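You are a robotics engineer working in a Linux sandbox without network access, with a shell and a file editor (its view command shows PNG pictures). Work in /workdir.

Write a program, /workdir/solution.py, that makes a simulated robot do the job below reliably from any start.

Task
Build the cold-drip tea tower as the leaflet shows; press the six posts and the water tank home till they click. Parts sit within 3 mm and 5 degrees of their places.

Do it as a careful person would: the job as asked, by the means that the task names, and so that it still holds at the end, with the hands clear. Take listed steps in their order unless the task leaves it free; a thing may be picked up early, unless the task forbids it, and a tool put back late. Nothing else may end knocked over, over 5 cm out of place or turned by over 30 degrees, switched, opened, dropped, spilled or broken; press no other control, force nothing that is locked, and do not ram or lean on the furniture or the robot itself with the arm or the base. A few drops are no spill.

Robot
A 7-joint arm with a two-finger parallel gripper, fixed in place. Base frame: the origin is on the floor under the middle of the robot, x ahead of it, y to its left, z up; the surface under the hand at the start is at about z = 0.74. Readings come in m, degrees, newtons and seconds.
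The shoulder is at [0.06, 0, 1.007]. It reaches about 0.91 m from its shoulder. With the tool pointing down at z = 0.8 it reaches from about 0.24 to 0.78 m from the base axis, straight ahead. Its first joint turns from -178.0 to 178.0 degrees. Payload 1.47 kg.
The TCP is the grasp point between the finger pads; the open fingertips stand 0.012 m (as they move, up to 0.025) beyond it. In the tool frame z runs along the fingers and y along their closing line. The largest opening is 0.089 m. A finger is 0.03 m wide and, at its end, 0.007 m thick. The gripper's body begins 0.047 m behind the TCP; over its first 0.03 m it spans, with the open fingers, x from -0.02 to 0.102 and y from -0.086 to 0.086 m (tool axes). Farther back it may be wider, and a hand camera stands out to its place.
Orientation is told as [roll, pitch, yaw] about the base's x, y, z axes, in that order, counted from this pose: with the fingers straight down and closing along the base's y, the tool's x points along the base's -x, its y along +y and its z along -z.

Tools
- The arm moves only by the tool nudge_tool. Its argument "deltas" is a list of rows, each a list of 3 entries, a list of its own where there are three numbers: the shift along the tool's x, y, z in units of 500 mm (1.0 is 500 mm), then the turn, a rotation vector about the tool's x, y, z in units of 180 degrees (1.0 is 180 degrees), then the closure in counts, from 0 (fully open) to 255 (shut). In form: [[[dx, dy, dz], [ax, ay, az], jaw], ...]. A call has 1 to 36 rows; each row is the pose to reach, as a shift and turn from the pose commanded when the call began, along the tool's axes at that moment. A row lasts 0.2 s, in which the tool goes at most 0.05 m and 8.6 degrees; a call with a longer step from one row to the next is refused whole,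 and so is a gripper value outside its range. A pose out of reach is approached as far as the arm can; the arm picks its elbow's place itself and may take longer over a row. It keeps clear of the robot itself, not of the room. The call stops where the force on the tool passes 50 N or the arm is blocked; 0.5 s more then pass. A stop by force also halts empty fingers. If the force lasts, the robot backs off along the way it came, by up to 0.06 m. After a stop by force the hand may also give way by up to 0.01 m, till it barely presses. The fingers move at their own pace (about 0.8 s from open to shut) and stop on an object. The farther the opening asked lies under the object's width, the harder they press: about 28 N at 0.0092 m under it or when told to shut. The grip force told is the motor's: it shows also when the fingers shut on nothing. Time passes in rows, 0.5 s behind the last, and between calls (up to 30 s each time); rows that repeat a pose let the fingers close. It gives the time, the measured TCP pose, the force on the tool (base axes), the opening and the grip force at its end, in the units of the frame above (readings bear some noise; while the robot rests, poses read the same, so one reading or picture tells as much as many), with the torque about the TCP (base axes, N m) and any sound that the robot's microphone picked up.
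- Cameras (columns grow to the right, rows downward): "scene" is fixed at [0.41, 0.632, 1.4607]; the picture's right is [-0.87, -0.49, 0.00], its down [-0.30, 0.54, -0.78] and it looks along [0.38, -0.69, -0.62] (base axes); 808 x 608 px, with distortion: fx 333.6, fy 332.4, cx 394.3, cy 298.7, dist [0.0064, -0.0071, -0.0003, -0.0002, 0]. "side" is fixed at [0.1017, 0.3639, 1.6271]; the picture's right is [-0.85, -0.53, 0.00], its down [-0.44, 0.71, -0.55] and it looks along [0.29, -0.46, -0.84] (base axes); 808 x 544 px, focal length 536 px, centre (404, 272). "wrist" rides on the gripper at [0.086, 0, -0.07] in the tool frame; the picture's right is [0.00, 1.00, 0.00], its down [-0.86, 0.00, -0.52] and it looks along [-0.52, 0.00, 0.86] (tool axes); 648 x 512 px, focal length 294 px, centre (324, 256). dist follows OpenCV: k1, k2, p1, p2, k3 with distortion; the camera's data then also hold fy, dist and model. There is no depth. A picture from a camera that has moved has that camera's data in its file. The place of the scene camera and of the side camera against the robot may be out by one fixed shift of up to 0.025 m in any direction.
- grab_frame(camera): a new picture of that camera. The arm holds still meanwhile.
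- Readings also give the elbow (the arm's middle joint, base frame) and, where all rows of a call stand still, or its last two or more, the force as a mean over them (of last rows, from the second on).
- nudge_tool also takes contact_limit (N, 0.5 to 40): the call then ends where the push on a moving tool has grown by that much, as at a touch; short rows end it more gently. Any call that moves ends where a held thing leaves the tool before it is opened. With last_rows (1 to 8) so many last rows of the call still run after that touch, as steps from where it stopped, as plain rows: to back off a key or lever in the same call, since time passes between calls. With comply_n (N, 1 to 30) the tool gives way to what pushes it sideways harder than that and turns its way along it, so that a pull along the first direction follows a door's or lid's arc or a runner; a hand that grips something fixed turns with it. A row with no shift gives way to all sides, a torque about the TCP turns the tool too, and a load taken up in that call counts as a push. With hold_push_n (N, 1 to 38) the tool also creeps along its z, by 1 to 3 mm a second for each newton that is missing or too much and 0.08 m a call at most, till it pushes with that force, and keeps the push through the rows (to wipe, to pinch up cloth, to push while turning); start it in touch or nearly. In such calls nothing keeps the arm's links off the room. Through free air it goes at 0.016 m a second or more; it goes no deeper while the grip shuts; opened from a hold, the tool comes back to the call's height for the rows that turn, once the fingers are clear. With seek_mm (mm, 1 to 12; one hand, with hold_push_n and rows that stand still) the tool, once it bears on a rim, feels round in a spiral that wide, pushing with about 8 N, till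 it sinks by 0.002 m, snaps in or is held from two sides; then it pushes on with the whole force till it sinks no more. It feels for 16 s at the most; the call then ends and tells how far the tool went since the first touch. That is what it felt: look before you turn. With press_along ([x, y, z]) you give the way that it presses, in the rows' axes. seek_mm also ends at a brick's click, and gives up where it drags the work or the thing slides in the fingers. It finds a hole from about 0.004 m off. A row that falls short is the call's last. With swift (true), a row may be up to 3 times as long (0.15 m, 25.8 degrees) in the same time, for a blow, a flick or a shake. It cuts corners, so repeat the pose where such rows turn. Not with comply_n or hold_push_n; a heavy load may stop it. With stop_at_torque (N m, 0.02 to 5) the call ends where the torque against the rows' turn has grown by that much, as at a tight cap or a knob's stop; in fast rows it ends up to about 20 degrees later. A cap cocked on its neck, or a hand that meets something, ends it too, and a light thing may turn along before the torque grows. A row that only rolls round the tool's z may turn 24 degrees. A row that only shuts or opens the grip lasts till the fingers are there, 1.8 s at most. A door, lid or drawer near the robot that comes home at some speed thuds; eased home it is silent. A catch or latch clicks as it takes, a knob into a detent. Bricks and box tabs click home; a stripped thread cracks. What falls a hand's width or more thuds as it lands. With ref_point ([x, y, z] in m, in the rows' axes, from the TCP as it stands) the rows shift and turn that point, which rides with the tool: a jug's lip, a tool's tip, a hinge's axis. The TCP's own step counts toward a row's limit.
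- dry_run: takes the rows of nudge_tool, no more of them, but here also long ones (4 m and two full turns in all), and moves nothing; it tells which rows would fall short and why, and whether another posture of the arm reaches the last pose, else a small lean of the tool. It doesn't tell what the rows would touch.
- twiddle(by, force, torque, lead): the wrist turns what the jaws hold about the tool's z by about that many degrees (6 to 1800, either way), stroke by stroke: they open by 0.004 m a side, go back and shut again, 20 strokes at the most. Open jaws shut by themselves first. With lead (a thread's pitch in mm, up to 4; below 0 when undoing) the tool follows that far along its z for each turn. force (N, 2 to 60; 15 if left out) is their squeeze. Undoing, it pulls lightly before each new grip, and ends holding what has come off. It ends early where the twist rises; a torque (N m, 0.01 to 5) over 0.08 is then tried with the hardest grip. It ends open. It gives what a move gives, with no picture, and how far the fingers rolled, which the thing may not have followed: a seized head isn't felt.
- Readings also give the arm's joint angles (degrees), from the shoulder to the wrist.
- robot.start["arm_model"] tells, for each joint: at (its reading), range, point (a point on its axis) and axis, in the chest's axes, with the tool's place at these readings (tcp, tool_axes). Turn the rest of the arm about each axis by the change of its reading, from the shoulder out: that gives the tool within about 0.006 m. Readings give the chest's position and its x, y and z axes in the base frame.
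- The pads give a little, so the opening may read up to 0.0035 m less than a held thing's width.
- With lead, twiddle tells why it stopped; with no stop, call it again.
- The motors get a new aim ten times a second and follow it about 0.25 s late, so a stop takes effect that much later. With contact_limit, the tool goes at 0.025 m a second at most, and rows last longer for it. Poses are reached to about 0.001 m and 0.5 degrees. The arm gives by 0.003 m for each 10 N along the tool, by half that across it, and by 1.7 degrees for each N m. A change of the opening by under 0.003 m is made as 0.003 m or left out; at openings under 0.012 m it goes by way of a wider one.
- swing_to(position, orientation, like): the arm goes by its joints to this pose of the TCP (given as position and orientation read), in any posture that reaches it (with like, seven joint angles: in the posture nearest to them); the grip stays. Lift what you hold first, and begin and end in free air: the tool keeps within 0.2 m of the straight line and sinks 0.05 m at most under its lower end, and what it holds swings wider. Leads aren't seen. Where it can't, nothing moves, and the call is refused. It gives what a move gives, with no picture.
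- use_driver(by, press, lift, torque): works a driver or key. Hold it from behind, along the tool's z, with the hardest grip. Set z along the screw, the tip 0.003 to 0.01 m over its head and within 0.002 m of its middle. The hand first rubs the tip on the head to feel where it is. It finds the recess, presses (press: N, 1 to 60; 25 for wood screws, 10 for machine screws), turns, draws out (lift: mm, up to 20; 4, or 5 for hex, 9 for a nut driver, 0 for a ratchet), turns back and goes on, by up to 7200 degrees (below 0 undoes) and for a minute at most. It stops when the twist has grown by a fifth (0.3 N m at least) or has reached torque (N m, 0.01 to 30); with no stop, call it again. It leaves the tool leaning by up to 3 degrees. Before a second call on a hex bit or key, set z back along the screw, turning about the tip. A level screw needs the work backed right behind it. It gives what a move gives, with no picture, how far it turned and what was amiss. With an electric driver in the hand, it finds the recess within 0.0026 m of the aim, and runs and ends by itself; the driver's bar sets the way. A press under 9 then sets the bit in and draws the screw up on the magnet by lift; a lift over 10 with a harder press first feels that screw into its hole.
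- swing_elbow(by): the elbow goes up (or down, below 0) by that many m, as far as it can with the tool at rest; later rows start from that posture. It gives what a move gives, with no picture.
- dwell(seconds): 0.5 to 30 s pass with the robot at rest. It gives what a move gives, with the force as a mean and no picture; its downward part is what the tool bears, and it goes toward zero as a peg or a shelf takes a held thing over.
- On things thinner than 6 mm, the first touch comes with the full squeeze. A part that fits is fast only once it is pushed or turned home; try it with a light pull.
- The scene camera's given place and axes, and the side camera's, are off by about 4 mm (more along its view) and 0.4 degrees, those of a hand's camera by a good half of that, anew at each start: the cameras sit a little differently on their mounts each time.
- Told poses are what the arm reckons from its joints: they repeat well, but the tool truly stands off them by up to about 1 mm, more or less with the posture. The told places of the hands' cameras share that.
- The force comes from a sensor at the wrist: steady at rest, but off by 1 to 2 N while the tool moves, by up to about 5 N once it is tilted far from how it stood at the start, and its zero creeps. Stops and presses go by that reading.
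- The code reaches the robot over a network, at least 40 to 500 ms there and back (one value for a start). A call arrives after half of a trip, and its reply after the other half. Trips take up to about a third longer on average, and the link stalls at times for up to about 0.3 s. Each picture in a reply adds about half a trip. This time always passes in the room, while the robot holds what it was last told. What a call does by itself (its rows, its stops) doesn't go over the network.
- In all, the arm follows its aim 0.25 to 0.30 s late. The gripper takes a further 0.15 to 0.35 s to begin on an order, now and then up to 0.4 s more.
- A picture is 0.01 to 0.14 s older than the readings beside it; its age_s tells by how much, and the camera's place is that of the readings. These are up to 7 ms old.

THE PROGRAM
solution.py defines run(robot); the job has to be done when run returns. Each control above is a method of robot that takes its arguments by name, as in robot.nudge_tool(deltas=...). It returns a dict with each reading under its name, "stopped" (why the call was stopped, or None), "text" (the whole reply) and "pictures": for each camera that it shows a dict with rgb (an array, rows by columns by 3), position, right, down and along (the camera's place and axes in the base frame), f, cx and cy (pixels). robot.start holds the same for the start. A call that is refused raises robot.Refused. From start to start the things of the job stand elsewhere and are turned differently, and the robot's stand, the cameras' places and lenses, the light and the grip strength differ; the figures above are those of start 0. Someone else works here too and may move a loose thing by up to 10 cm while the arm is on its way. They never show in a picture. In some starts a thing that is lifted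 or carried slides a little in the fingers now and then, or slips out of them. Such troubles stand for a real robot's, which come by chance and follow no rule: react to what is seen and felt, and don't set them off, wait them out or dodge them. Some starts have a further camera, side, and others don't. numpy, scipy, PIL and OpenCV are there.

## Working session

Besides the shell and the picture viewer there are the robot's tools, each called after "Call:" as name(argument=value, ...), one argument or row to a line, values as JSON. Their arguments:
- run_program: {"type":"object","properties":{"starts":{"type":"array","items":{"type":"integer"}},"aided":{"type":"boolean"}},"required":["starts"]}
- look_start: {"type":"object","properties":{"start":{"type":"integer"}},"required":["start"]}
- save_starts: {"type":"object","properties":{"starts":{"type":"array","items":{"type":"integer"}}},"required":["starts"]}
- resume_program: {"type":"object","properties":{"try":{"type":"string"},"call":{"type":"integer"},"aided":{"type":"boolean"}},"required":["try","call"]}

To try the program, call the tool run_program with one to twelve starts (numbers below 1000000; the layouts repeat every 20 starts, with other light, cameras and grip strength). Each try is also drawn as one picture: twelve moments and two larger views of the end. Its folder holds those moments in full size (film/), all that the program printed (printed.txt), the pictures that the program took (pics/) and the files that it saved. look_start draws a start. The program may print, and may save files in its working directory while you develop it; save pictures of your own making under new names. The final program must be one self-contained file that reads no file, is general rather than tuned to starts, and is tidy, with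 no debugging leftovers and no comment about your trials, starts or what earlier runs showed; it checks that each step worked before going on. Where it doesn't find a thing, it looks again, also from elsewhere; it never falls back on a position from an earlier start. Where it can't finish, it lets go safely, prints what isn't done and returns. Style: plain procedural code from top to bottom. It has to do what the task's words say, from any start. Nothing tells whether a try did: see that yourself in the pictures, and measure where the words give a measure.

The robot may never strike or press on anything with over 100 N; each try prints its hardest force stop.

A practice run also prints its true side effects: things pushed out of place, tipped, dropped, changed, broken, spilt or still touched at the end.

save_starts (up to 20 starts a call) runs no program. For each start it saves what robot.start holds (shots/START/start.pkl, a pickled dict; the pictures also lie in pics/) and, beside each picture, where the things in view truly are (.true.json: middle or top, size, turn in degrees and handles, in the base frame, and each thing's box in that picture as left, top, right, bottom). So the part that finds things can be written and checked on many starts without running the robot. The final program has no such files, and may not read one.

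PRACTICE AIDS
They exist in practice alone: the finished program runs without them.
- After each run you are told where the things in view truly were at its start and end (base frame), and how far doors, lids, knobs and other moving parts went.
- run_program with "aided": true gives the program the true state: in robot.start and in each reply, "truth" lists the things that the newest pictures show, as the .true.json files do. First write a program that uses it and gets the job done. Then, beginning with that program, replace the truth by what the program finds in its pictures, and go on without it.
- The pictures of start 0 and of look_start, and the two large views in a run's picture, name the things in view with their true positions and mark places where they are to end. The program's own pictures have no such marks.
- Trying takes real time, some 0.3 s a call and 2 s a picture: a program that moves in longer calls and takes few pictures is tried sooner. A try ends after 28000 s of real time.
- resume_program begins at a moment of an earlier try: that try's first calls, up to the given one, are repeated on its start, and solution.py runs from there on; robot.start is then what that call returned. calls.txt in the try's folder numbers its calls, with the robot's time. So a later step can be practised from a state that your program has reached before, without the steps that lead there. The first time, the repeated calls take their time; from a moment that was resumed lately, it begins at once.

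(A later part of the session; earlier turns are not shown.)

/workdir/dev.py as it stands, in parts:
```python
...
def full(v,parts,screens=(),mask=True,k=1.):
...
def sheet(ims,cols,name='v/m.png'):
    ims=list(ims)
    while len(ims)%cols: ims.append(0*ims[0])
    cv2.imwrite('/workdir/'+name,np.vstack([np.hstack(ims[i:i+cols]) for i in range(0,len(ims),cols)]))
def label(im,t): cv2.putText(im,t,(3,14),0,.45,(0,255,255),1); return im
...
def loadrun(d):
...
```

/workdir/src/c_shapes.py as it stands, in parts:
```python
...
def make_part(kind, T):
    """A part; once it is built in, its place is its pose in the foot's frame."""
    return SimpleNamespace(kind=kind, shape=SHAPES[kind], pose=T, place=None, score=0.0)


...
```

```bash
cd /workdir; cat src/f_room.py src/g_move.py
```

```text
# ---------------------------------------------------------------- free space

CELL, LEVELS = 8, 42
MAST = np.array([-100.0, 190.0])  # the upright of the robot's own stand
BLOCKED = 100  # costs from here on mean that something would be touched


def map_clutter(views, parts):
    """Maps what else stands on the bench: space is free where the bench or one of the parts shows behind it."""
    spots = bench_spots(S.shoulder, 2 * (REACH + 100) // CELL, CELL)
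    heights = np.full(spots.shape[:2], LEVELS)
    bare = np.minimum(*(distance_to(parts, spots + height * UP, 20.0) for height in (8, 28))) < 14
    for view in views:
        free = cv2.erode(np.uint8(likeness(view, "bench") > 100), np.ones((3, 3)))
        bare |= pick_pixels(free, project(view, spots)[0]) > 0
        for part in parts:
            pixels, depths = project(view, surface_of(part))
            for pixel, depth in zip(pixels[depths > 100].astype(int).tolist(), depths[depths > 100]):
                cv2.circle(free, pixel, int(5 * view.focal / depth + 2), 1, -1)
        free *= view.open
        for level in range(LEVELS):
            left = heights > level
            clear = pick_pixels(free, project(view, spots[left] + level * CELL * UP)[0])
            heights[left] = np.where(clear, level, heights[left])
    heights = ndimage.grey_opening(np.maximum(heights, 2 * ~bare), 2)
    bench = ndimage.binary_opening(heights == 0, iterations=3)
    middle = len(heights) / 2
    on_the_way = [middle + share * (np.indices(heights.shape) - middle) for share in np.arange(0.2, 1, 0.04)]
    beyond_edge = np.any([bench[tuple(cells.astype(int))] for cells in on_the_way], 0)
    solid = np.arange(LEVELS + 10) < (heights * beyond_edge)[..., None]
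    S.clutter = CELL * (ndimage.distance_transform_edt(~solid) - ndimage.distance_transform_edt(solid) - 0.5)
    S.spots, S.room = spots, CELL * ndimage.distance_transform_edt(heights == 0)


def clutter_distance(points):
    if S.clutter is None:
        return np.full(points.shape[:-1], np.inf)
    cells = np.clip(np.round((points - S.spots[0, 0]) / CELL).astype(int), 0, np.array(S.clutter.shape) - 1)
    return S.clutter[cells[..., 0], cells[..., 1], cells[..., 2]]


def crowding(points, radii, parts):
    """Cost of sets of balls for coming near the bench, the parts, the clutter and the robot's own uprights."""
    def gap_cost(distances):
        gap = np.clip((distances - radii).min(-1), 0, 30)
        return (6 - gap / 5) / (gap + 2) + BLOCKED * (gap < 0.5)

    column = norm(points[..., :2] - S.shoulder[:2]) - 75 + 10 * np.maximum(0, points[..., 2] - S.shoulder[2] - 100)
    cost = gap_cost(np.minimum(column, norm(points[..., :2] - MAST) - 50))
    cost += BLOCKED * ((points[..., 2] - radii).min(-1) < S.table + 0.5)
    cost += np.minimum(15 - (clutter_distance(points) - radii).min(-1), 60).clip(0) ** 2 / 60
    for part in parts:
        cost += gap_cost(distance_to([part], points, np.max(radii) + 30.0))
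    return cost


def arm_cost(q, parts):
    """Cost of postures for how near the forearm and the wrist come to things."""
    _, pivots, axes = forward(q)
    elbow, wrist, flange = pivots[..., 3, :], pivots[..., 5, :], pivots[..., 6, :]
    points = [elbow, wrist, (wrist + flange) / 2] + [wrist - back * axes[..., 4, :] for back in (70, 140, 210, 280)]
    return crowding(np.stack(points, -2), np.array([70, 60, 55, 52, 52, 52, 55]), parts)


def hand_cost(tools, opening, parts, margin=0, held=None):
    """Cost of tool poses for how near the hand, and a held part, come to things."""
    balls = hand_balls(opening)
    if held:
        balls = np.vstack([balls, np.insert(apply(S.grip, held.shape.faces[:200, 0]), 3, 1, axis=1)])
    return crowding(apply(tools, balls[:, :3]), balls[:, 3] + margin, parts)


def others_than(*some):
    return [part for part in S.parts if not any(part is one for one in some)]


def sight_cost(tools, point, parts):
    """1 for each tool pose from which the parts hide a point from the hand's camera, else 0."""
    rays = unit((tools @ WRIST_CAMERA)[:, None, :3, 3] - point)
    screens = [part for part in parts if part.kind not in CLEAR]
    return 1.0 * (distance_to(screens, point + np.arange(8, 200, 4)[:, None] * rays).min(1) < 1)


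# ---------------------------------------------------------------- moving and looking

def note(reply):
    """Keeps the readings of a reply, and notices when the held part is gone."""
    S.tool = pose(1000 * np.array(reply["position"]))
    S.tool[:3, :3] = Rotation.from_euler("xyz", reply["orientation"], degrees=True).as_matrix() @ HAND_DOWN[:3, :3]
    S.q = np.array(reply["joint angles"])
    S.opening = 1000 * reply["opening"]
    S.clicks += "snap" in str(reply.get("heard"))
    if S.held:
        S.held.pose = S.tool @ S.grip
        if S.opening < S.width - 7:
            part, S.held = S.held, None
            raise Trouble(f"the {part.kind} slipped out of the fingers")
    return reply


def move(target, step=30.0, rest=0, **options):
    """Moves the tool in a straight line, by at most step per row; tells why it was stopped, if it was."""
    change = inv(S.tool) @ target
    shift, turn = change[:3, 3], turn_of(change)
    count = int(np.clip(np.ceil(max(norm(shift) / step, norm(turn) / 6)), 1, 36 - rest))
    shares = np.minimum(np.arange(1, count + rest + 1) / count, 1)
    rows = [[(share * shift / 500).tolist(), (share * turn / 180).tolist(), S.jaw] for share in shares]
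    return note(S.robot.nudge_tool(deltas=rows, **options))["stopped"]


def set_jaw(opening):
    S.jaw = int(np.clip(255 * (1 - opening / FULL_OPENING), 0, 255))
    move(S.tool, rest=1)


def push(force, **options):
    """Pushes straight down with a force."""
    way = (-UP @ S.tool[:3, :3]).tolist()
    return move(S.tool, rest=5, hold_push_n=force, press_along=way, **options)


def settle(target):
    """Corrects what the arm fell short of the target."""
    for _ in range(4):
        off = inv(S.tool) @ target
        if norm(off[:3, 3]) < 0.35 and norm(turn_of(off)) < 0.25:
            break
        move(S.tool @ pose(0.7 * off[:3, 3], 0.7 * turn_of(off)))


def approach(target, way, stages, limit=6):
    """Feels its way to the target from the given distances along a direction; tells whether it touched something."""
    for distance in stages:
        stage = pose(distance * way) @ target
        if move(stage, step=max(1.5, norm(stage[:3, 3] - S.tool[:3, 3]) / 5), contact_limit=limit):
            return True
    return False


def swing(q):
    """Moves the joints straight to q."""
    target = forward(q)[0]
    angles = Rotation.from_matrix((target @ HAND_DOWN)[:3, :3]).as_euler("xyz", degrees=True)
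    reply = S.robot.swing_to(position=(target[:3, 3] / 1000).tolist(), orientation=angles.tolist(), like=q.tolist())
    if note(reply)["stopped"]:
        raise Trouble("the arm was stopped on its way")


def split(corners, step):
    """Postures along a path through the joint space, about step degrees apart."""
    postures = []
    for start, end in zip(corners, corners[1:]):
        count = int(np.ceil(np.abs((end - start) / (1, 1, 1, 1, 1.5, 1.5, 3)).max() / step))
        postures += list(np.linspace(start, end, count + 1)[1:])
    return np.array(postures or corners[-1:])


def raised(q, level):
    """The posture with the tool at a level or above it, drawn in as far as that takes."""
    tool = forward(q)[0]
    if tool[2, 3] > level - 20:
        return q
    inwards = -heading(bearing(tool[:3, 3] - S.shoulder))
    postures, reached = solve_from(pose((level - tool[2, 3]) * UP + np.arange(0, 300, 40)[:, None] * inwards) @ tool, q)
    return postures[reached.argmax()]


def path_cost(corners):
    """Cost of a path for its length, its height and its nearest approach to things."""
    postures, parts = split(corners, 2), others_than(S.held)
    tools = forward(postures)[0]
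    margin = np.minimum(norm(tools[:, :3, 3] - tools[0, :3, 3]), norm(tools[:, :3, 3] - tools[-1, :3, 3]))
    crowded = hand_cost(tools, S.opening, parts, np.minimum(margin / 5, 15)[:, None], S.held) + arm_cost(postures, parts)
    return (crowded - max(crowded[0], crowded[-1])).max() + len(postures) / 100 + tools[:, 2, 3].mean() / 400


def travel(goal):
    """Takes the arm through free air to a posture."""
    for _ in range(3):
        levels = S.table + np.arange(60, 480, 45)
        paths = [[S.q, raised(S.q, level), raised(goal, level), goal] for level in levels]
        middle = np.array([(S.q[0] + goal[0]) / 2, -15, 0, 85, 0, 85, (S.q[6] + goal[6]) / 2])
        paths += [[*path[:2], middle, *path[2:]] for path in paths[2::3]]
        costs = [path_cost(path) for path in paths]
        for k in np.argsort(costs)[:4]:
            if costs[k] > BLOCKED / 2:
                raise Trouble("there is no free way for the arm")
            done = 0
            try:
                for posture in split(paths[k], 40):
                    swing(posture)
                    done += 1
                return
            except S.robot.Refused:
                if done:
                    break
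    raise Trouble("the arm finds no way")


def snap():
    """A view from the hand's camera, once the arm has come to rest."""
    note(S.robot.dwell(seconds=0.5))
    return make_view(S.robot.grab_frame(camera="wrist")["pictures"]["wrist"], S.opening)


def survey():
    """Views of the whole bench, from two rings of places above it."""
    inner = [(side, 480, 450, 15) for side in np.linspace(-85, 105, 9)]
    outer = [(side, 670, 420, 31) for side in np.linspace(-75, 95, 8)]
    views = []
    for side, radius, height, tilt in inner + outer[::-1] if S.q[0] < 10 else inner[::-1] + outer:
        camera = pose((*S.shoulder[:2], S.table + height) + radius * heading(side))
        q, cost = solve((camera @ spin(side + 180) @ pitch(tilt) @ HAND_DOWN @ pose(-WRIST_CAMERA[:3, 3]))[None])
        if cost[0] + hand_cost(forward(q)[0], S.opening, S.parts, 20)[0] < BLOCKED:
            try:
                travel(q[0])
            except Trouble:
                continue
            views.append(snap())
    return views


def look_at(point, parts, count=2, distance=220):
    """Close views of a point, from different sides and past the given parts."""
    turns = (spin(np.arange(0.0, 360, 15))[:, None] @ pitch(np.arange(-30.0, 76, 15))).reshape(-1, 4, 4) @ HAND_DOWN
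    sight = pitch(-20)[:3, 2]
    turns = np.vstack([turns @ pose(-far * sight - WRIST_CAMERA[:3, 3]) for far in (distance, distance + 70)])
    tools, rays = pose(point) @ turns, turns[:, :3, :3] @ sight
    q, costs = solve(tools)
    costs += ((angle_between(rays, -UP) - 32) / 20) ** 2 + 3 * sight_cost(tools, point, parts) + norm(turns[:, :3, 3]) / 70
    costs += hand_cost(tools, S.opening, others_than(S.held), 20, S.held) + arm_cost(q, others_than(S.held))
    views = []
    for _ in range(count + 3):
        best = (costs + np.abs((q - S.q) / (1, 1, 1, 1, 1, 1, 3)).max(1) / 100).argmin()
        if len(views) == count or costs[best] > BLOCKED:
            break
        try:
            travel(q[best])
            views.append(snap())
        except Trouble:
            costs[best] = np.inf
        costs += 4 * np.maximum(0, 1 - angle_between(rays, rays[best]) / 55)
    return views
```

```bash
cd /workdir; cat src/h_locate.py src/i_plan.py
```

```text
# ---------------------------------------------------------------- keeping track of the parts

SEARCH_ORDER = ("large shelf", "small shelf", "lid", *["thick post"] * 3, *["thin post"] * 3, "infuser", "nozzle", "tank",
                "dish", "amber glass", "carafe")
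SURE = 0.56  # a score that nothing but the right part gets


def is_good(part):
    """Whether a part's score from a close look will do; glass shows less well."""
    return part.score > {"carafe": 0.32, "tank": 0.38, "amber glass": 0.45}.get(part.kind, 0.5)


def tower():
    """The foot and what has been built on it."""
    return [part for part in S.parts if part.place is not None]


def set_tower(foot_pose):
    for part in tower():
        part.pose = foot_pose @ part.place


def inspect(part, radius=130):
    """Takes a close look where the part should be and updates its pose and score; gives the views."""
    others, before = others_than(part), middle_of(part)
    views = look_at(before, others, distance=max(220, 3.2 * part.shape.radius))
    rate(part, views, others)
    for any_way in (False, True):
        if views and part.score < (0.6, SURE)[any_way]:
            for found in search(part.kind, views, others, before, 40 if is_good(part) else radius, any_way)[:1]:
                if found.score > part.score + 0.02:
                    part.pose, part.score = found.pose, found.score
    return views


def find(kind, views):
    """The part of a kind that the views show best, apart from those known already; doubts are settled by a close look."""
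    guesses = []
    for guess in search(kind, views, S.parts, S.shoulder, REACH):
        if len(guesses) < 4 and not overlaps(guess, guesses):
            guesses.append(guess)
            if guess.score < SURE:
                inspect(guess, 50)
            if is_good(guess):
                return guess
    if not guesses:
        raise Trouble(f"the {kind} is not to be found")
    return max(guesses, key=lambda guess: guess.score)


def find_foot(views):
    """Finds the foot exactly, and with it the bench's height and how the camera sits on the hand."""
    foot = find("foot", views)
    views = look_at(middle_of(foot), [], 4, 270) + best_views(views, middle_of(foot), foot.shape.radius, 6)
    for spreads in ((6, 4, 3, 2), (2, 1.4, 1, 0.7, 0.7)):
        fit = refine([foot], views, foot.pose, (8, 8, 8, 0.01, 0.01, 5), spreads, mount_play=np.repeat([3, 0.5], 3))
    if fit < 0.4:
        raise Trouble("the foot cannot be made out")
    foot.place, S.table = np.eye(4), foot.pose[2, 3]
    S.parts.append(foot)


def find_tower():
    """Finds the tower again after it has been moved."""
    foot = S.parts[0]
    views = look_at(middle_of(foot), tower()[1:], 3, 330)
    options = [foot.pose] + [found.pose for found in search("foot", views, [], middle_of(foot), 130)[:2]]
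    fits = []
    for option in np.vstack([option @ THREE_WAYS for option in options]):
        set_tower(pose((S.table - option[2, 3]) * UP) @ levelled(option, option[:3, 3]))
        fits.append((refine(tower(), views, foot.pose, (5, 5, 0.3, 0.01, 0.01, 4)), foot.pose))
    set_tower(max(fits, key=lambda fit: fit[0])[1])


def take_stock():
    """Finds all loose parts and maps the bench."""
    set_jaw(14)
    views = survey()
    learn_green(views)
    map_clutter(views, tower())
    if S.parts:
        find_tower()
    else:
        find_foot(views)
    S.parts = tower()
    wanted = list(SEARCH_ORDER)
    for part in S.parts[1:]:
        wanted.remove(part.kind)
    for kind in wanted:
        S.parts.append(find(kind, views))
    map_clutter(views, S.parts)


def check_grip(view):
    """Updates how the held part sits in the fingers."""
    part, pads = S.held, view.tool @ pose((fingertip(S.width) - 8) * UP)
    slides = np.mgrid[-14:15:2, :1, -14:19:2].reshape(3, -1).T
    guesses = (pads @ pose(slides)[:, None] @ pitch(np.arange(-32.0, 33, 4)) @ inv(pads) @ view.tool @ S.grip).reshape(-1, 4, 4)
    best = np.argsort(-edge_scores(part.kind, guesses, np.zeros((1, 3)), [view])[:, 0])[:6]
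    fits = []
    for bonus, guess in [(0.08, view.tool @ S.grip)] + [(0, guess) for guess in guesses[best]]:
        part.pose = guess
        fits.append((bonus + refine([part], [view], pads, (1, 0.1, 1, 0.1, 2, 0.1), (4, 3, 2, 1.4, 1)), part.pose))
    part.pose = max(fits, key=lambda fit: fit[0])[1]
    if part.kind == "nozzle":
        refine([part], [view], part.pose, (0.01, 0.01, 0.01, 0.01, 0.01, 4))
    S.grip = inv(view.tool) @ part.pose


def check_tower(view, step, loose):
    """Updates the tower's pose from a view, going by the parts that take the step's part; tells whether it is in place."""
    foot, before = S.parts[0], S.parts[0].pose
    fit = refine(tower(), [view], foot.pose, (2, 2, 0.2, 0.01, 0.01, 1), (5, 3, 2, 1.4, 1), [loose])
    if fit < 0.35:
        set_tower(before)
        return False
    bases = [part for part in tower() if part.kind == step.base]
    screens = [part for part in tower() if part.kind != step.base] + [loose]
    turn = 0.01 if step.base not in (*HOLES, "thick post", "thin post") else 0.3
    refine(bases, [view], foot.pose, (0.5, 0.5, 0.1, 0.01, 0.01, turn), (2, 1.4, 1), screens)
    moved = bases[0].pose @ inv(bases[0].place)
    set_tower(pose((S.table - moved[2, 3]) * UP) @ levelled(moved, moved[:3, 3]))
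    return True


# ---------------------------------------------------------------- planning grasps

# Where the fingers take a part: its width there, the distance from its axis,
# and pairs of a height and how far the fingertips reach past that point.
GRIPS = {
    "carafe": (53, 0, [(38, 10), (36, 5)]),
    "thick post": (21, 0, [(90, 14), (70, 5)]),
    "thin post": (15, 0, [(78, 14), (64, 5)]),
    "large shelf": (28, 50, [(8, 5), (13, 5)]),
    "small shelf": (28, 44, [(8, 5), (13, 5)]),
    "amber glass": (52, 0, [(57, 12), (62, 6)]),
    "infuser": (54, 0, [(42, 5), (45, 3)]),
    "dish": (54, 0, [(13, 4), (16, 3)]),
    "nozzle": (30, 0, [(35, 9), (38, 5)]),
    "tank": (58, 0, [(47, 16), (58, 10)]),
    "lid": (17.5, 0, [(22, 7), (25, 4)]),
}
STANDS = (*SHELVES, "carafe", "amber glass", "infuser", "dish", "lid")  # how a part may be put aside
LIES = ("carafe", "amber glass", "infuser", "thick post", "thin post", "nozzle", "tank")
GAPS = (22, 10)  # by how much the open hand is wider than the part, with room and without
BACK = 55  # from how far the hand comes in
ALL_ROUND = spin(np.arange(0.0, 360, 15))
THREE_WAYS = spin(np.array([0.0, 120, 240]))


def grasps_of(kind):
    """Tool poses in a part's frame from which the hand can close on it, and their costs."""
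    width, offset, holds = GRIPS[kind]
    turns = spin(np.array([0.0, 180])) if kind in SHELVES else ALL_ROUND if kind == "nozzle" else ALL_ROUND[:1]
    choices = [(rank, side, pose((offset, 0, height)) @ turn @ pitch(tilt) @ HAND_DOWN @ pose((side, 0, depth - fingertip(width))))
               for rank, (height, depth) in enumerate(holds) for side in ((0, -10, 10) if rank else (0,))
               for turn in turns for tilt in range(-165, 166, 15)]
    ranks, sides, grasps = map(np.array, zip(*choices))
    costs = ranks + np.abs(sides) / 4 + (180 - tilt_of(grasps)) / 30
    for opening, back in ((width + 2, 0), (width + GAPS[1], 10), (width + GAPS[1], 25)):
        balls = hand_balls(opening)
        gaps = SHAPES[kind].distance(apply(grasps @ pose(-back * UP), balls[:, :3])) - balls[:, 3]
        costs += BLOCKED * (gaps.min(1) < 0)
    if kind == "nozzle":
        costs += np.abs(grasps[:, 0, 1])
    return grasps[costs < BLOCKED], costs[costs < BLOCKED]


def same_poses(kind):
    """Turns that leave a part looking the same."""
    return THREE_WAYS if kind in SHELVES else ALL_ROUND[:1] if kind == "nozzle" else ALL_ROUND


def access(tools, width, parts, lift):
    """For tool poses of any leading shape: the cost of closing or opening the hand there, coming in from behind
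    and lifting by so much; the posture; and the opening to come in with."""
    shape, tools = tools.shape[:-2], tools.reshape(-1, 4, 4)
    costs, postures, openings = np.full(len(tools), np.inf), np.zeros((len(tools), 7)), np.zeros(len(tools))
    usable = np.flatnonzero((tools[:, 2, 2] < 0.1) & (hand_cost(tools, width, []) < BLOCKED))
    if len(usable):
        q, cost = solve(tools[usable])
        usable, q, cost = usable[cost < np.inf], q[cost < np.inf], cost[cost < np.inf]
    if len(usable):
        tools = tools[usable]
        for away in (tools @ pose(-BACK * UP), pose(lift * UP) @ tools):
            other, reached = solve_from(away, q)
            cost += np.where(reached, np.abs(other - q).max(1) / 40, np.inf)
        ways = [np.max([hand_cost(tools @ pose(-back * UP), width + gap, parts) for back in (0, 20, BACK)], 0) for gap in GAPS]
        ways[1] += 1.5
        lifted = np.max([hand_cost(pose(height * UP) @ tools, width, parts) for height in (0, lift / 2, lift)], 0)
        costs[usable] = cost + arm_cost(q, parts) + np.maximum(np.min(ways, 0), lifted)
        postures[usable], openings[usable] = q, width + np.take(GAPS, np.argmin(ways, 0))
    return costs.reshape(shape), postures.reshape(*shape, 7), openings.reshape(shape)


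def goals_of(step):
    """The poses that a step's part may have in the tower."""
    return S.parts[0].pose @ step.place @ (THREE_WAYS if step.kind in KEYED else ALL_ROUND)


def resting_places(part):
    """Poses in which a part may be put aside on clear patches of the bench, each with its like poses."""
    spots = S.spots[::3, ::3]
    room = np.minimum(S.room[::3, ::3], distance_to(others_than(part), spots + 15 * UP, 150.0)) - part.shape.radius
    costs = np.abs(norm((spots - S.shoulder)[..., :2]) - 480) / 3 - np.minimum(room, 60) + norm(spots - middle_of(part)) / 20
    costs[room < 15] = np.inf
    turns = [ALL_ROUND[:8:2] if part.kind in SHELVES else ALL_ROUND[:1]] if part.kind in STANDS else []
    if part.kind in LIES:
        turns += [ALL_ROUND[::2] @ pitch(90) @ spin(knob) for knob in ((70, -70) if part.kind == "nozzle" else (0,))]
    turns = np.vstack(turns)
    turns = turns @ pose(-part.shape.middle)
    turns[:, 2, 3] -= apply(turns, part.shape.edges[:, 0])[..., 2].min(1)
    for _ in range(3):
        if costs.min() < np.inf:
            spot = spots.reshape(-1, 3)[costs.argmin()]
            costs[norm(spots - spot) < 100] = np.inf
            yield (pose(spot) @ turns)[:, None] @ same_poses(part.kind)


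def plan(part, step, parts, aside=False):
    """The best way to take a part, past the given ones: straight to its place, or else aside for a new grasp."""
    width = GRIPS[part.kind][0]
    grasps, grasp_costs = grasps_of(part.kind)
    starts = part.pose @ same_poses(part.kind)
    taking, postures, openings = access(starts[:, None] @ grasps, width, parts, 40)
    first = taking.min(0) + grasp_costs / 3
    last = access(goals_of(step)[:, None] @ grasps, width, parts, step.depth + 30)[0].min(0) + grasp_costs
    options = [(BLOCKED * aside + first + last, None)]
    if options[0][0].min() > 15 and first.min() < BLOCKED:
        useful = np.minimum(first, last) < BLOCKED
        for rests in resting_places(part):
            resting = np.full((len(rests), len(grasps)), np.inf)
            resting[:, useful] = access(rests[:, :, None] @ grasps[useful], width, parts, 40)[0].min(1)
            totals = 6 + first + resting + (resting + last).min(1, keepdims=True) + tilt_of(rests[:, :1]) / 45
            best = totals.min(1).argmin()
            options.append((totals[best], rests[best]))
    totals, rest = min(options, key=lambda option: option[0].min())
    grasp = totals.argmin()
    start = taking[:, grasp].argmin()
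    return SimpleNamespace(cost=totals[grasp], start=starts[start], grasp=grasps[grasp], rest=rest,
                           posture=postures[start, grasp], opening=openings[start, grasp])
```

```bash
cd /workdir; cat src/j_work.py src/z_debug.py dev.py
```

```text
# ---------------------------------------------------------------- building

def make_step(kind, place, depth, base, span, clicks=False):
    return SimpleNamespace(kind=kind, place=place, depth=depth, base=base, span=span, clicks=clicks)


# The leaflet's steps: the part, its place in the foot's frame, how deep it goes in, what takes it,
# the opening with which the fingertips can press on its top, and whether it clicks.
STEPS = [
    make_step("carafe", pose(15 * UP), 7, "foot", 33),
    *(make_step("thick post", turn @ pose((68, 0, 11.8)), 10.2, "foot", 0, True) for turn in THREE_WAYS),
    make_step("large shelf", pose(120.6 * UP), 13.2, "thick post", 38),
    make_step("amber glass", pose(113.4 * UP), 22.2, "large shelf", 42),
    make_step("infuser", pose(148 * UP), 35.4, "amber glass", 44),
    make_step("dish", pose(187.7 * UP), 7.3, "infuser", 45),
    *(make_step("thin post", turn @ pose((46, 0, 125)), 10.6, "large shelf", 0, True) for turn in THREE_WAYS),
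    make_step("small shelf", pose(217.8 * UP), 13.2, "thin post", 24),
    make_step("nozzle", pose(211.6 * UP) @ spin(60), 21.2, "small shelf", 17),
    make_step("tank", pose(241.4 * UP), 12.2, "nozzle", 48, True),
    make_step("lid", pose(304.3 * UP), 7.1, "tank", 0),
]


def near_posture(tool, q):
    return solve_from(tool[None], q)[0][0]


def let_go(opening):
    """Opens the hand and draws it back."""
    S.held = None
    set_jaw(opening)
    move(S.tool @ pose(-BACK * UP), step=12)


def take(part, way, views):
    """Grips a part as planned, if it is still where the views showed it, and lifts it."""
    width, others = GRIPS[part.kind][0], others_than(part)
    part.pose = way.start
    set_jaw(way.opening)
    travel(near_posture(part.pose @ way.grasp @ pose(-BACK * UP), way.posture))
    view, frame = snap(), pose(middle_of(part))
    usual = refine([part], views, frame, np.full(6, 0.01), (1,), others)
    if refine([part], [view], frame, (0.7, 0.7, 0.2, 0.01, 0.01, 0.01), (3, 2, 1.4, 1), others) < 0.55 * usual:
        raise Trouble(f"the {part.kind} is no longer where it was")
    target = part.pose @ way.grasp
    if approach(target, -target[:3, 2], (20, 6, 0)):
        let_go(way.opening)
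        raise Trouble(f"the hand met something on its way to the {part.kind}")
    settle(target)
    set_jaw(0)
    if not width - 5 < S.opening < width + 2.5:
        let_go(way.opening)
        raise Trouble(f"the fingers did not close on the {part.kind}")
    S.held, S.width, S.grip, S.origin = part, width, inv(way.grasp), part.pose
    move(pose(15 * UP) @ S.tool, step=4)
    move(pose(25 * UP) @ S.tool, step=10)


def bring(goals, depth):
    """Brings the held part above the handiest of the goals; gives that goal, the opening to let go with, and a view."""
    others = others_than(S.held)
    for _ in range(3):
        tools, grip = goals @ inv(S.grip), S.grip
        costs, postures, openings = access(tools, S.width, others, depth + 30)
        costs += sight_cost(pose((depth + 5) * UP) @ tools, goals[0, :3, 3] + (depth + 1) * UP, others)
        best = (costs + np.abs(postures - S.q).max(1) / 200).argmin()
        if costs[best] > BLOCKED:
            raise Trouble(f"the hand cannot put the {S.held.kind} down there")
        travel(near_posture(pose((depth + 30) * UP) @ tools[best], postures[best]))
        view = snap()
        check_grip(view)
        change = inv(grip) @ S.grip
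        if norm(change[:3, 3]) < 10 and norm(turn_of(change)) < 6:
            break
    return goals[best], openings[best], view


def put_aside(goals):
    """Sets the held part down on the bench, or back into the rack."""
    goal, opening, _ = bring(goals, 10)
    target = goal @ inv(S.grip)
    approach(target, UP, (15,), 4)
    settle(pose(15 * UP) @ target)
    approach(target, UP, (5, -3), 4)
    let_go(opening)


def lower_into(step, place, view):
    """Lines the held part up with its place and lowers it; tells whether it has entered."""
    def target():
        return S.parts[0].pose @ place @ inv(S.grip)

    def height():
        return S.held.pose[2, 3] - S.table - place[2, 3]

    for _ in range(3):
        approach(target(), UP, (step.depth + 5,))
        settle(pose((step.depth + 4) * UP) @ target())
        view = snap()
        check_grip(view)
        if not check_tower(view, step, S.held):
            break
        settle(pose((step.depth + 3) * UP) @ target())
        approach(target(), UP, (step.depth + 1, step.depth - 2, step.depth / 2 - 1, -2), 5)
        if height() > step.depth - 3:
            push(10, seek_mm=3)
        if height() < step.depth - 3:
            return True
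        move(pose(8 * UP) @ S.tool, step=4)
    move(pose(30 * UP) @ S.tool, step=8)
    return False


def press(force):
    """Presses straight down, up to a force or till there is a click, and eases off again."""
    clicks = S.clicks
    for share in (0.65, 1):
        if S.clicks == clicks:
            push(share * force)
    push(2)


def press_top(part, step):
    """Presses a part home with the fingertips."""
    top = part.pose[:3, 3] + (part.shape.edges[:, 0, 2].max() + fingertip(step.span)) * UP
    tools = pose(top) @ (ALL_ROUND[:, None] @ pitch(np.array([0.0, 10]))).reshape(-1, 4, 4) @ HAND_DOWN
    costs, postures, _ = access(tools, step.span, others_than(part), 15)
    best = (costs + (180 - tilt_of(tools)) / 3).argmin()
    if costs[best] > BLOCKED:
        raise Trouble(f"the fingertips cannot get at the {part.kind}")
    set_jaw(step.span)
    travel(near_posture(pose(25 * UP) @ tools[best], postures[best]))
    settle(pose(20 * UP) @ tools[best])
    if approach(tools[best], UP, (6, -8), 4):
        press(36 if step.clicks else 10)
    move(pose(20 * UP) @ S.tool, step=8)


def is_seated(part, step, place, views):
    """Fits a part that has been let go of at the tower, and tells whether it sits in its place."""
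    for view in views:
        check_tower(view, step, part)
    goal, fits = S.parts[0].pose @ place, []
    for height in np.arange(0, step.depth + 2, 3):
        part.pose = pose(height * UP) @ goal
        fit = refine([part], views, part.pose, (0.5, 0.5, 2, 1, 1, 2 if part.kind in KEYED else 0.01), screens=tower())
        fits.append((fit + 0.05 * (height == 0), part.pose))
    fit, part.pose = max(fits, key=lambda fit: fit[0])
    off = inv(goal) @ part.pose
    return fit > 0.35 and norm(off[:3, 3]) < 2.2 and norm(turn_of(off)) < 4


def build_in(step):
    """Puts the held part into the tower, presses it home if need be, and checks it."""
    part = S.held
    for _ in range(3):
        goal, opening, view = bring(goals_of(step), step.depth)
        place = inv(S.parts[0].pose) @ goal
        if check_tower(view, step, part) and lower_into(step, place, view):
            break
        find_tower()
    else:
        raise Trouble(f"the {part.kind} does not go in")
    clicks = S.clicks
    if step.clicks:
        press(30)
    let_go(opening)
    views = [snap()]
    for last in (False, False, True):
        if is_seated(part, step, place, views) and (S.clicks > clicks or not step.clicks):
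            part.place, part.pose = place, S.parts[0].pose @ place
            return
        if not last:
            press_top(part, step)
            views = look_at(middle_of(part), tower())
    raise Trouble(f"the {part.kind} does not sit in its place")


def loose_part(kind):
    return next(part for part in S.parts if part.kind == kind and part.place is None)


def locate(kind):
    """A loose part of a kind as it lies now, with close views of it."""
    views = inspect(loose_part(kind))
    if not is_good(loose_part(kind)):
        take_stock()
        views = inspect(loose_part(kind))
    return loose_part(kind), views


def in_the_way(part, step):
    """The loose part that lies on this one or leaves the hand no room, if any."""
    near = [other for other in others_than(part, *tower()) if distance_to([other], surface_of(part), 50.0).min() < 40]
    for other in near:
        if distance_to([other], surface_of(part) + np.array([6, 12, 20])[:, None, None] * UP).min() < -1:
            return other
    if near and plan(part, step, others_than(part)).cost > BLOCKED:
        return next((other for other in near if plan(part, step, others_than(part, other)).cost < BLOCKED), None)
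    return None


def work_on(step):
    """Takes a step's part to its place, or makes the move that is needed first; tells whether the step is done."""
    obstacle = in_the_way(loose_part(step.kind), step)
    if obstacle:
        step = next(later for later in STEPS if later.kind == obstacle.kind)
    part, views = locate(step.kind)
    way = plan(part, step, others_than(part), aside=bool(obstacle))
    if way.cost > BLOCKED:
        raise Trouble(f"there is no way to take the {part.kind}")
    take(part, way, views)
    if way.rest is not None:
        put_aside(way.rest)
        return False
    build_in(step)
    return True


def put_back():
    """Frees the hand: what it holds goes back to where it was taken from."""
    if S.held:
        put_aside(S.origin @ same_poses(S.held.kind))


def run(robot):
    S.robot, S.clicks, S.held, S.parts, S.clutter = robot, 0, None, [], None
    S.mount_error, S.table = np.eye(4), 740.0
    learn_arm(robot.start)
    note(robot.start)
    done = 0
    try:
        take_stock()
        for step in STEPS:
            for _ in range(8):
                try:
                    if work_on(step):
                        break
                except Trouble as trouble:
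                    print(f"Trying again: {trouble}.")
                    put_back()
            else:
                raise Trouble(f"the {step.kind} could not be put in")
            done += 1
        print("The tower is built.")
    except (Trouble, robot.Refused) as trouble:
        print(f"Stopping: {trouble}. Not built in: {', '.join(step.kind for step in STEPS[done:])}.")


import pickle, time, sys, traceback, os
LOG=[]; OUT=None; T0=time.time()
np.set_printoptions(precision=1,suppress=True,linewidth=200)
def say(*a): print('%4.0f'%(time.time()-T0),*a,file=OUT,flush=True)
def state(): return [(p.kind,p.pose,p.place) for p in S.parts]
def dump(): pickle.dump((LOG,[(p.kind,p.pose) for p in S.parts],S.mount_error,S.table),open('log.pkl','wb'))
CALLS=[0]; TRUTH={}
class Spy:
    def __init__(s,r): s.r=r; s.Refused=r.Refused; s.start=r.start
    def __getattr__(s,n):
        def f(**k):
            try: r=getattr(s.r,n)(**k)
            except s.Refused as e: CALLS[0]+=1; say('   REFUSED',n,str(e)[:150]); raise
            CALLS[0]+=1; S.last=r if 'force' in r else S.last
            if r.get('stopped') or r.get('heard'): say('   #%d'%CALLS[0],n,'stop:',str(r.get('stopped'))[:110],'| heard',r.get('heard'),'F',r.get('force'),'w',r.get('opening'))
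            return r
        return f
def snap():
    note(S.robot.dwell(seconds=0.5)); r=S.robot.grab_frame(camera="wrist"); c=r["pictures"]["wrist"]
    v=make_view(c,S.opening); v.n=len(LOG)
    LOG.append(({k:x for k,x in c.items() if k!='rgb'},cv2.imencode('.png',c['rgb'])[1],S.opening,state(),(S.held.kind,S.grip) if S.held else None,r.get('truth'))); return v
def wrap(name,after,before=lambda *a,**k:None):
    f=globals()[name]
    def g(*a,**k):
        b=before(*a,**k); r=f(*a,**k); after(b,r,*a,**k); return r
    globals()[name]=g
FITS=[]
wrap('refine',lambda b,r,*a,**k:FITS.append(r))
def six(T): return np.r_[T[:3,3],turn_of(T)]
wrap('inspect',lambda b,r,p,*a:say('inspect %s %.2f->%.2f moved %.1f tilt %.0f'%(p.kind,b[0],p.score,norm(b[1]-middle_of(p)),tilt_of(p.pose)),middle_of(p).round(),[x.n for x in r]),lambda p,*a:(p.score,middle_of(p)))
wrap('plan',lambda b,r,p,*a,**k:say('plan %s cost %.1f tilt %.0f open %.0f'%(p.kind,r.cost,180-tilt_of(r.grasp),r.opening),r.posture.round(),'' if r.rest is None else ('REST',r.rest[0][:3,3],tilt_of(r.rest[0]))))
wrap('take',lambda b,r,p,w,v:say(' took: v%d fit %.2f/%.2f shift'%(len(LOG)-1,FITS[-1],FITS[-2]),S.origin[:3,3]-w.start[:3,3],'w %.1f'%S.opening))
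wrap('check_grip',lambda b,r,v:say(' grip v%d fits'%v.n,np.array(FITS[-7-(S.held.kind=='nozzle'):])*10,'change',(S.grip[:3,3]-b[:3,3]),turn_of(S.grip@inv(b))),lambda v:S.grip)
wrap('check_tower',lambda b,r,v,*a:say(' tower v%d'%v.n,r,'fits %.2f %.2f'%(FITS[-2],FITS[-1]),'change',S.parts[0].pose[:2,3]-b[:2,3],'%.2f'%turn_of(S.parts[0].pose@inv(b))[2]),lambda *a:S.parts[0].pose)
wrap('approach',lambda b,r,T,way,st,*a:say('  approach',np.array(st),r,'off',S.tool[:3,3]-T[:3,3],'%.1f'%norm(turn_of(inv(T)@S.tool)),'F',S.last['force']))
wrap('push',lambda b,r,f,**k:say('  push',f,k,'moved',S.tool[:3,3]-b,'F',S.last['force'],[l for l in S.last['text'].split('\n') if 'mm' in l or 'felt' in l or 'sank' in l] if k else ''),lambda *a,**k:S.tool[:3,3])
wrap('is_seated',lambda b,r,p,st,pl,v:say(' seated',r,'fits',np.array(FITS[-len(np.arange(0,st.depth+2,3)):])*10,six(inv(S.parts[0].pose@pl)@p.pose)))
wrap('press_top',lambda *a:say(' pressed top'))
wrap('find_tower',lambda b,r:say(' find_tower',six(inv(b)@S.parts[0].pose)),lambda:S.parts[0].pose)
wrap('take_stock',lambda b,r:(say('stock table %.1f'%S.table,six(S.mount_error),' '.join('%s %.2f'%(p.kind[:5],p.score) for p in S.parts)),dump()))
def keep(step):
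    say('== %s (call %d)'%(step.kind,CALLS[0]))
    pickle.dump(dict(parts=state(),mount_error=S.mount_error,table=S.table,green=S.green,clutter=np.float16(S.clutter),spots=S.spots,room=S.room,jaw=S.jaw),open('state%d.pkl'%CALLS[0],'wb'))
wrap('work_on',lambda *a:dump(),keep)
_run=run
_print=print
def print(*a,**k):
    if not k: say('PRINT',*a)
    _print(*a,**k)
def run(robot):
    global OUT,take_stock,STEPS
    OUT=open('log.txt','w'); S.last=robot.start
    if robot.start['clock']>1:
        d=pickle.load(open(open('/workdir/resume.txt').read().strip(),'rb')); stock=take_stock
        def take_stock():
            global take_stock
            take_stock=stock
            for k,T,pl in d.pop('parts'): S.parts.append(make_part(k,T)); S.parts[-1].place=pl
            S.__dict__.update(d); S.clutter=np.float32(S.clutter)
        STEPS=STEPS[sum(p[2] is not None for p in d['parts'])-1:]
    try: _run(Spy(robot))
    except Exception: say(traceback.format_exc()); raise
    finally: dump()
    _print('real time %.0f'%(time.time()-T0))
import glob,pickle,time,json,os,sys
_src=''.join(open(f).read() for f in sorted(glob.glob('/workdir/src/[a-w]_*.py')))
exec(compile(_src,'/workdir/main.py','exec')); open('/workdir/main.py','w').write(_src)
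S.mount_error=np.eye(4); S.table=740.; S.held=None; S.clutter=None; S.parts=[]
learn_arm(pickle.load(open('/workdir/shots/0/start.pkl','rb')))
def mk(c,w=89.):
    v=make_view(c,w); v.rgb=c['rgb']; return v
def crop(v,parts,centre=None,half=60,size=320,screens=(),mask=False):
    centre=middle_of(parts[0]) if centre is None else centre
    uv,d=project(v,centre); k=size/2/(half*v.focal/d)
    M=np.array([[k,0,size/2-uv[0]*k],[0,k,size/2-uv[1]*k]])
    im=v.rgb[...,::-1].copy()
    if mask: im[...,2]=np.where(v.open==0,np.minimum(255,im[...,2]+60.),im[...,2])
    im=cv2.warpAffine(im,M,(size,size),flags=cv2.INTER_CUBIC)
    if parts:
      e=visible_edges(v,parts,list(screens))
      if len(e):
        o,w,_=match_edges(v,e,.7)
        for p,ww in zip(project(v,e[:,0])[0]@M[:,:2].T+M[:,2],w): cv2.circle(im,(int(p[0]*16),int(p[1]*16)),14,(0,255,0) if ww>.4 else (255,0,255),-1,cv2.LINE_AA,4)
    return im
def full(v,parts,screens=(),mask=True,k=1.):
    im=v.rgb[...,::-1].copy()
    if mask: im[...,2]=np.where(v.open==0,np.minimum(255,im[...,2]+60.),im[...,2])
    im=cv2.resize(im,None,fx=k,fy=k,interpolation=cv2.INTER_CUBIC)
    if parts:
      e=visible_edges(v,parts,list(screens))
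      if len(e):
        o,w,_=match_edges(v,e,.7)
        for p,ww in zip((project(v,e[:,0])[0]+.5)*k-.5,w): cv2.circle(im,(int(p[0]*16),int(p[1]*16)),10,(0,255,0) if ww>.4 else (255,0,255),-1,cv2.LINE_AA,4)
    return im
def sheet(ims,cols,name='v/m.png'):
    ims=list(ims)
    while len(ims)%cols: ims.append(0*ims[0])
    cv2.imwrite('/workdir/'+name,np.vstack([np.hstack(ims[i:i+cols]) for i in range(0,len(ims),cols)]))
def label(im,t): cv2.putText(im,t,(3,14),0,.45,(0,255,255),1); return im
np.set_printoptions(precision=2,suppress=True,linewidth=170)
NAMES={'tower foot':'foot','small carafe':'carafe','large oak shelf':'large shelf','amber brewing glass':'amber glass','steel infuser':'infuser','drip dish':'dish','small oak shelf':'small shelf','drip nozzle':'nozzle','tank lid':'lid','thick post':'thick post','thin post':'thin post','water tank':'tank'}
def load(n):
    d=glob.glob(f'/workdir/runs/0[01][09]_start{n}/data.pkl')[0]
    out,truth=pickle.load(open(d,'rb')); vs=[]
    for tag,c,T,w in out:
        v=mk(c,w); v.tag=tag; vs.append(v)
    return vs,truth
def loadrun(d):
    d=glob.glob('/workdir/runs/'+d+'*')[-1]
    L=pickle.load(open(d+'/log.pkl','rb'))
    S.mount_error,S.table=L[2],L[3]; S.parts=[make_part(*a) for a in L[1]]
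    def get(n):
        c,png,w=L[0][n][:3]; v=mk(dict(c,rgb=cv2.imdecode(png,1)),w); v.n=n; v.extra=L[0][n][3:]; return v
    learn_green([get(n) for n in range(0,min(17,len(L[0])),2)])
    return get,L
```

```bash
cd /workdir; wc -l runs/012_start58/log.txt; sed -n 150,330p runs/012_start58/log.txt | cut -c1-170; ls runs/012_start58 | head -40
```

```text
250 runs/012_start58/log.txt
 651 plan thin post cost 2.5 tilt 0 open 37 [ 85.  12.  -0. 126.  -0.  43. -50.] 
 657 inspect thin post 0.59->0.66 moved 0.7 tilt 0 [104. 474. 799.] [83, 84]
 660 plan thin post cost 2.5 tilt 0 open 37 [ 85.  12.  -0. 126.  -0.  42. -50.] 
 667   approach [20  6  0] False off [-0.6  0.   0.5] 0.5 F [0.1, -0.4, -0.3]
 672  took: v85 fit 0.80/0.78 shift [ 0.4 -0.4 -0.1] w 14.7
 676  grip v86 fits [7.1 4.5 5.1 4.6 4.3 4.3 4.3] change [-1.4 -0.   0.6] [-0. -0.  0.]
 677  tower v86 True fits 0.72 0.83 change [ 0.2 -0.2] 0.08
 679   approach [15.6] False off [ 0.2 -0.1 14.7] 0.2 F [-0.1, 0.0, -0.3]
 681  grip v87 fits [7.1 5.1 5.2 5.1 4.9 4.6 5.1] change [-0.4  0.   0.8] [-0.   0.4  0. ]
 681  tower v87 True fits 0.70 0.80 change [0.3 0. ] -0.05
 692    #541 nudge_tool stop: stopped in row 4: the force on the tool changed by as much as was asked; the commanded pose now lies on the ro | heard None F [0.0, -0.6, 0.
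 692   approach [11.6  8.6  4.3 -2. ] True off [ 0.3 -0.4  9.3] 0.2 F [0.0, -0.6, 0.7]
 706    #542 nudge_tool stop: stopped in row 6: it sank and bears again, or is held from two sides; the commanded pose is now the measured o | heard None F [0.1, -0.5, 0.
 706   push 10 {'seek_mm': 3} moved [  3.    1.3 -10.1] F [0.1, -0.5, 0.3] ['stopped in row 6: it sank and bears again, or is held from two sides; the commanded pose is n
 711    #543 nudge_tool stop: None | heard snap F [-4.7, -7.2, 19.4] w 0.0147
 711   push 19.5 {} moved [ 0.5  0.8 -1.9] F [-4.7, -7.2, 19.4] 
 715   push 2 {} moved [-0.1 -0.7 -0.1] F [0.0, -0.8, 2.2] 
 721  tower v88 True fits 0.63 0.75 change [0.8 0.2] -0.17
 721  seated True fits [6.1 5.9 4.3 3.6 3.8] [ 0.7  0.6 -1.2  0.1  0.3  0. ]
 721 == thin post (call 548)
 728 inspect thin post 0.56->0.67 moved 0.7 tilt 0 [ 65. 508. 799.] [89, 90]
 731 plan thin post cost 2.4 tilt 0 open 37 [ 89.  17.   0. 118.  -0.  45.  14.] 
 738   approach [20  6  0] False off [ 0.5  0.2 -0.5] 0.2 F [0.0, -0.6, -0.3]
 744  took: v91 fit 0.77/0.71 shift [-0.1 -0.3 -0.1] w 14.7
 754  grip v92 fits [6.2 5.2 5.3 4.7 5.1 4.3 4.4] change [-1.6  0.1  0.3] [-0.1 -0.8 -0. ]
 754  tower v92 True fits 0.65 0.75 change [-0.4  0.2] -0.02
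 756   approach [15.6] False off [-0.3  0.5 15.7] 0.3 F [0.3, -0.1, -0.1]
 762  grip v93 fits [7.1 5.5 6.3 5.3 5.8 5.2 5.2] change [0.2 0.  0.6] [-0.   0.6 -0. ]
 762  tower v93 True fits 0.66 0.75 change [0.1 0.3] 0.06
 777   approach [11.6  8.6  4.3 -2. ] False off [ 0.2  0.5 -0.2] 0.4 F [0.0, -1.7, 2.2]
 782    #590 nudge_tool stop: None | heard snap F [-3.6, -5.2, 19.5] w 0.0147
 782   push 19.5 {} moved [ 0.6  1.5 -1.4] F [-3.6, -5.2, 19.5] 
 787   push 2 {} moved [-1.1 -0.4  0.1] F [2.0, 1.4, 1.5] 
 793  tower v94 True fits 0.64 0.71 change [-0.6 -0.6] -0.42
 793  seated True fits [6.  6.  4.4 4.  3.3] [ 0.5  0.7 -0.1  0.5 -0.1  0. ]
 793 == small shelf (call 595)
 802 inspect small shelf 0.71->0.72 moved 0.2 tilt 0 [545. 240. 747.] [95, 96]
 802 plan small shelf cost 1.3 tilt 0 open 50 [ 30.  27.   0. 117.  -0.  36.  61.] 
 811   approach [20  6  0] False off [ 0.7 -0.6 -0.1] 0.2 F [0.1, -0.3, -0.1]
 819  took: v97 fit 0.92/0.89 shift [-0.2  0.3  0. ] w 28.0
 827  grip v98 fits [7.4 7.4 7.4 7.4 7.4 7.5 7.5] change [ 0.3 -0.1  0.9] [ 0.   0.1 -0.1]
 827  tower v98 True fits 0.58 0.56 change [-0.1 -0. ] -0.01
 831   approach [18.2] False off [-0.7  1.  17.8] 0.3 F [0.0, -0.2, -0.7]
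 839  grip v99 fits [7.5 7.5 7.5 7.5 7.5 7.5 7.5] change [-0. -0.  0.] [-0.   0.1 -0. ]
 839  tower v99 True fits 0.63 0.48 change [-0.1 -0.3] -0.16
 857   approach [14.2 11.2  5.6 -2. ] False off [ 0.2  0.1 -0.4] 0.4 F [1.1, 0.3, 2.7]
 864  tower v100 True fits 0.64 0.74 change [ 0.3 -0. ] 0.17
 864  seated True fits [7.6 7.6 7.6 7.6 2.1 1.7] [ 0.2  0.5 -0.5  0.   0.3 -0.3]
 864 == nozzle (call 639)
 879 inspect nozzle 0.69->0.72 moved 0.9 tilt 0 [671. 398. 767.] [101, 102]
 883 plan nozzle cost 4.4 tilt 15 open 52 [ 35.  53.  -1.  70. -10.  44.  35.] 
 899   approach [20  6  0] False off [ 0.2 -0.3 -0. ] 0.3 F [-0.7, 0.1, 0.1]
 910  took: v103 fit 0.76/0.79 shift [-0.4 -0.1 -0.1] w 28.7
 923  grip v104 fits [7.2 4.6 5.6 5.4 4.8 7.1 5.5 6.2] change [ 0.1 -0.   1.3] [ 0.2  0.8 -0.6]
 923  tower v104 True fits 0.76 0.83 change [-0.8 -0.3] -0.13
 926   approach [26.2] False off [ 0.5  0.  26.3] 0.4 F [-0.6, 0.1, -1.1]
 934  grip v105 fits [7.3 6.1 4.1 7.2 4.9 6.  3.8 6.3] change [-0.3  0.   0.4] [-0.1  0.   0.2]
 935  tower v105 True fits 0.75 0.77 change [ 0.2 -0.3] 0.09
 950   approach [22.2 19.2  9.6 -2. ] False off [-0.3  0.5 -1.9] 0.4 F [-0.4, 0.0, -0.2]
 958  tower v106 True fits 0.77 0.80 change [0.1 0.4] -0.05
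 958  seated False fits [7.2 7.1 6.6 4.7 4.8 4.2 3.5 3.5] [-0.3  0.2 -2.5  0.3  0.5 -0.5]
 968    #699 nudge_tool stop: stopped in row 5: the force on the tool changed by as much as was asked; the commanded pose now lies on the ro | heard None F [-0.3, -0.3, 0
 968   approach [ 6 -8] True off [0.4 0.9 2.2] 0.5 F [-0.3, -0.3, 0.8]
 976   push 6.5 {} moved [-0.1  0.1 -0.1] F [0.0, -1.0, 6.6] 
 984   push 10 {} moved [0.1 0.  0. ] F [-0.6, -1.7, 9.3] 
 992   push 2 {} moved [-0.3  0.   0.1] F [0.4, -0.3, 2.5] 
 996  pressed top
1005  tower v107 True fits 0.71 0.78 change [0.3 0.4] 0.09
1005  tower v108 True fits 0.72 0.82 change [-0.2 -0.2] -0.23
1005  seated True fits [6.4 6.4 6.4 2.5 2.2 1.5 2.6 2.6] [ 0.2 -0.3 -0.1  0.   0.4  0.2]
1005 == tank (call 710)
1015 inspect tank 0.49->0.49 moved 0.4 tilt 90 [589.  58. 769.] [109, 110]
1016 plan tank cost 3.0 tilt 45 open 80 [-10.  51.   1.  80.  32.  83.  36.] 
1026   approach [20  6  0] False off [-0.6 -0.3  0.1] 0.1 F [0.9, -1.1, -0.3]
1035  took: v111 fit 0.45/0.45 shift [-0.5  0.9 -0.2] w 58.1
1045  grip v112 fits [4.7 6.6 6.6 4.6 5.7 5.1 4.4] change [-8.1  0.   5.6] [-0.  -1.1 -0. ]
1046  tower v112 True fits 0.45 0.46 change [-0.5  0.2] 0.13
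1049   approach [17.2] False off [ 0.1  0.6 17.6] 0.3 F [-1.2, 0.4, -1.0]
1057  grip v113 fits [6.1 4.3 4.9 6.1 5.2 6.1 6.1] change [0.8 0.  1.2] [-0.   1.4 -0. ]
1057  tower v113 True fits 0.42 0.45 change [ 0.1 -0.2] -0.04
1069   approach [13.2 10.2  5.1 -2. ] False off [ 0.6 -0.2 -2.1] 0.4 F [-1.0, 0.6, -0.7]
1075   push 19.5 {} moved [ 0.2  1.  -9.3] F [-3.8, -4.3, 18.3] 
1082    #752 nudge_tool stop: None | heard snap F [-4.3, -5.1, 27.3] w 0.0581
1082   push 30 {} moved [ 0.8  1.1 -4.4] F [-4.3, -5.1, 27.3] 
1089   push 2 {} moved [-0.5 -1.1  0.3] F [-0.4, 1.9, 2.3] 
1095  tower v114 True fits 0.63 0.57 change [-0.2 -0. ] 0.07
1095  seated True fits [6.1 6.1 6.2 6.2 3.8] [-0.2  0.   0.2  0.   0.4 -0. ]
1095 == lid (call 757)
1109 inspect lid 0.71->0.71 moved 0.4 tilt 0 [348. 236. 748.] [115, 116]
1110 plan lid cost 1.5 tilt 0 open 40 [ 39.   4.   0. 149.  -0.  27.  24.] 
1122   approach [20  6  0] False off [-0.7 -0.2 -0. ] 0.3 F [0.0, -0.2, -0.2]
1130  took: v117 fit 0.77/0.77 shift [-0.2 -0.1 -0.1] w 17.5
1139  grip v118 fits [7.4 7.4 7.4 6.8 6.9 6.6 5.2] change [ 0.9  0.  -1.2] [0.  0.9 0. ]
1139  tower v118 True fits 0.62 0.58 change [0.5 0.2] 0.21
1142   approach [12.1] False off [-0.4  1.  11.8] 0.3 F [-0.3, -0.3, -0.7]
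1148  grip v119 fits [7.3 4.8 4.5 4.2 4.5 4.5 4.3] change [ 0.1 -0.  -0.1] [ 0.   0.1 -0. ]
1148  tower v119 True fits 0.62 0.55 change [-0.1  0.1] -0.04
1164   approach [ 8.1  5.1  2.5 -2. ] False off [-0.2 -0.5  0.9] 0.5 F [0.3, -0.4, 3.1]
1176  tower v120 True fits 0.67 0.70 change [-0.2 -0.7] 0.00
1176  seated True fits [7.3 7.3 7.3 7.3] [ 0.1 -0.1  0.4 -0.1  0.6 -0. ]
1176 PRINT The tower is built.
calls.txt
film
film.png
log.pkl
log.txt
pics
printed.txt
solution.py
state129.pkl
state190.pkl
state236.pkl
state282.pkl
state328.pkl
state377.pkl
state417.pkl
state461.pkl
state507.pkl
state548.pkl
state595.pkl
state639.pkl
state710.pkl
state757.pkl
state89.pkl
```

```bash
cd /workdir; export OMP_NUM_THREADS=1 OPENBLAS_NUM_THREADS=1; cat > a4.py <<'E'
from dev import *
get,L=loadrun('012_start58')
ims=[]
for n in (109,111,112,113):
    v=get(n); st,held,_=v.extra
    parts=[make_part(k,T) for k,T,pl in st if k=='tank']
    if held: parts[0].pose=v.tool@held[1]
    ims.append(label(full(v,parts),str(n)))
sheet(ims,2)
E
python a4.py
```

```text
(no output)
```

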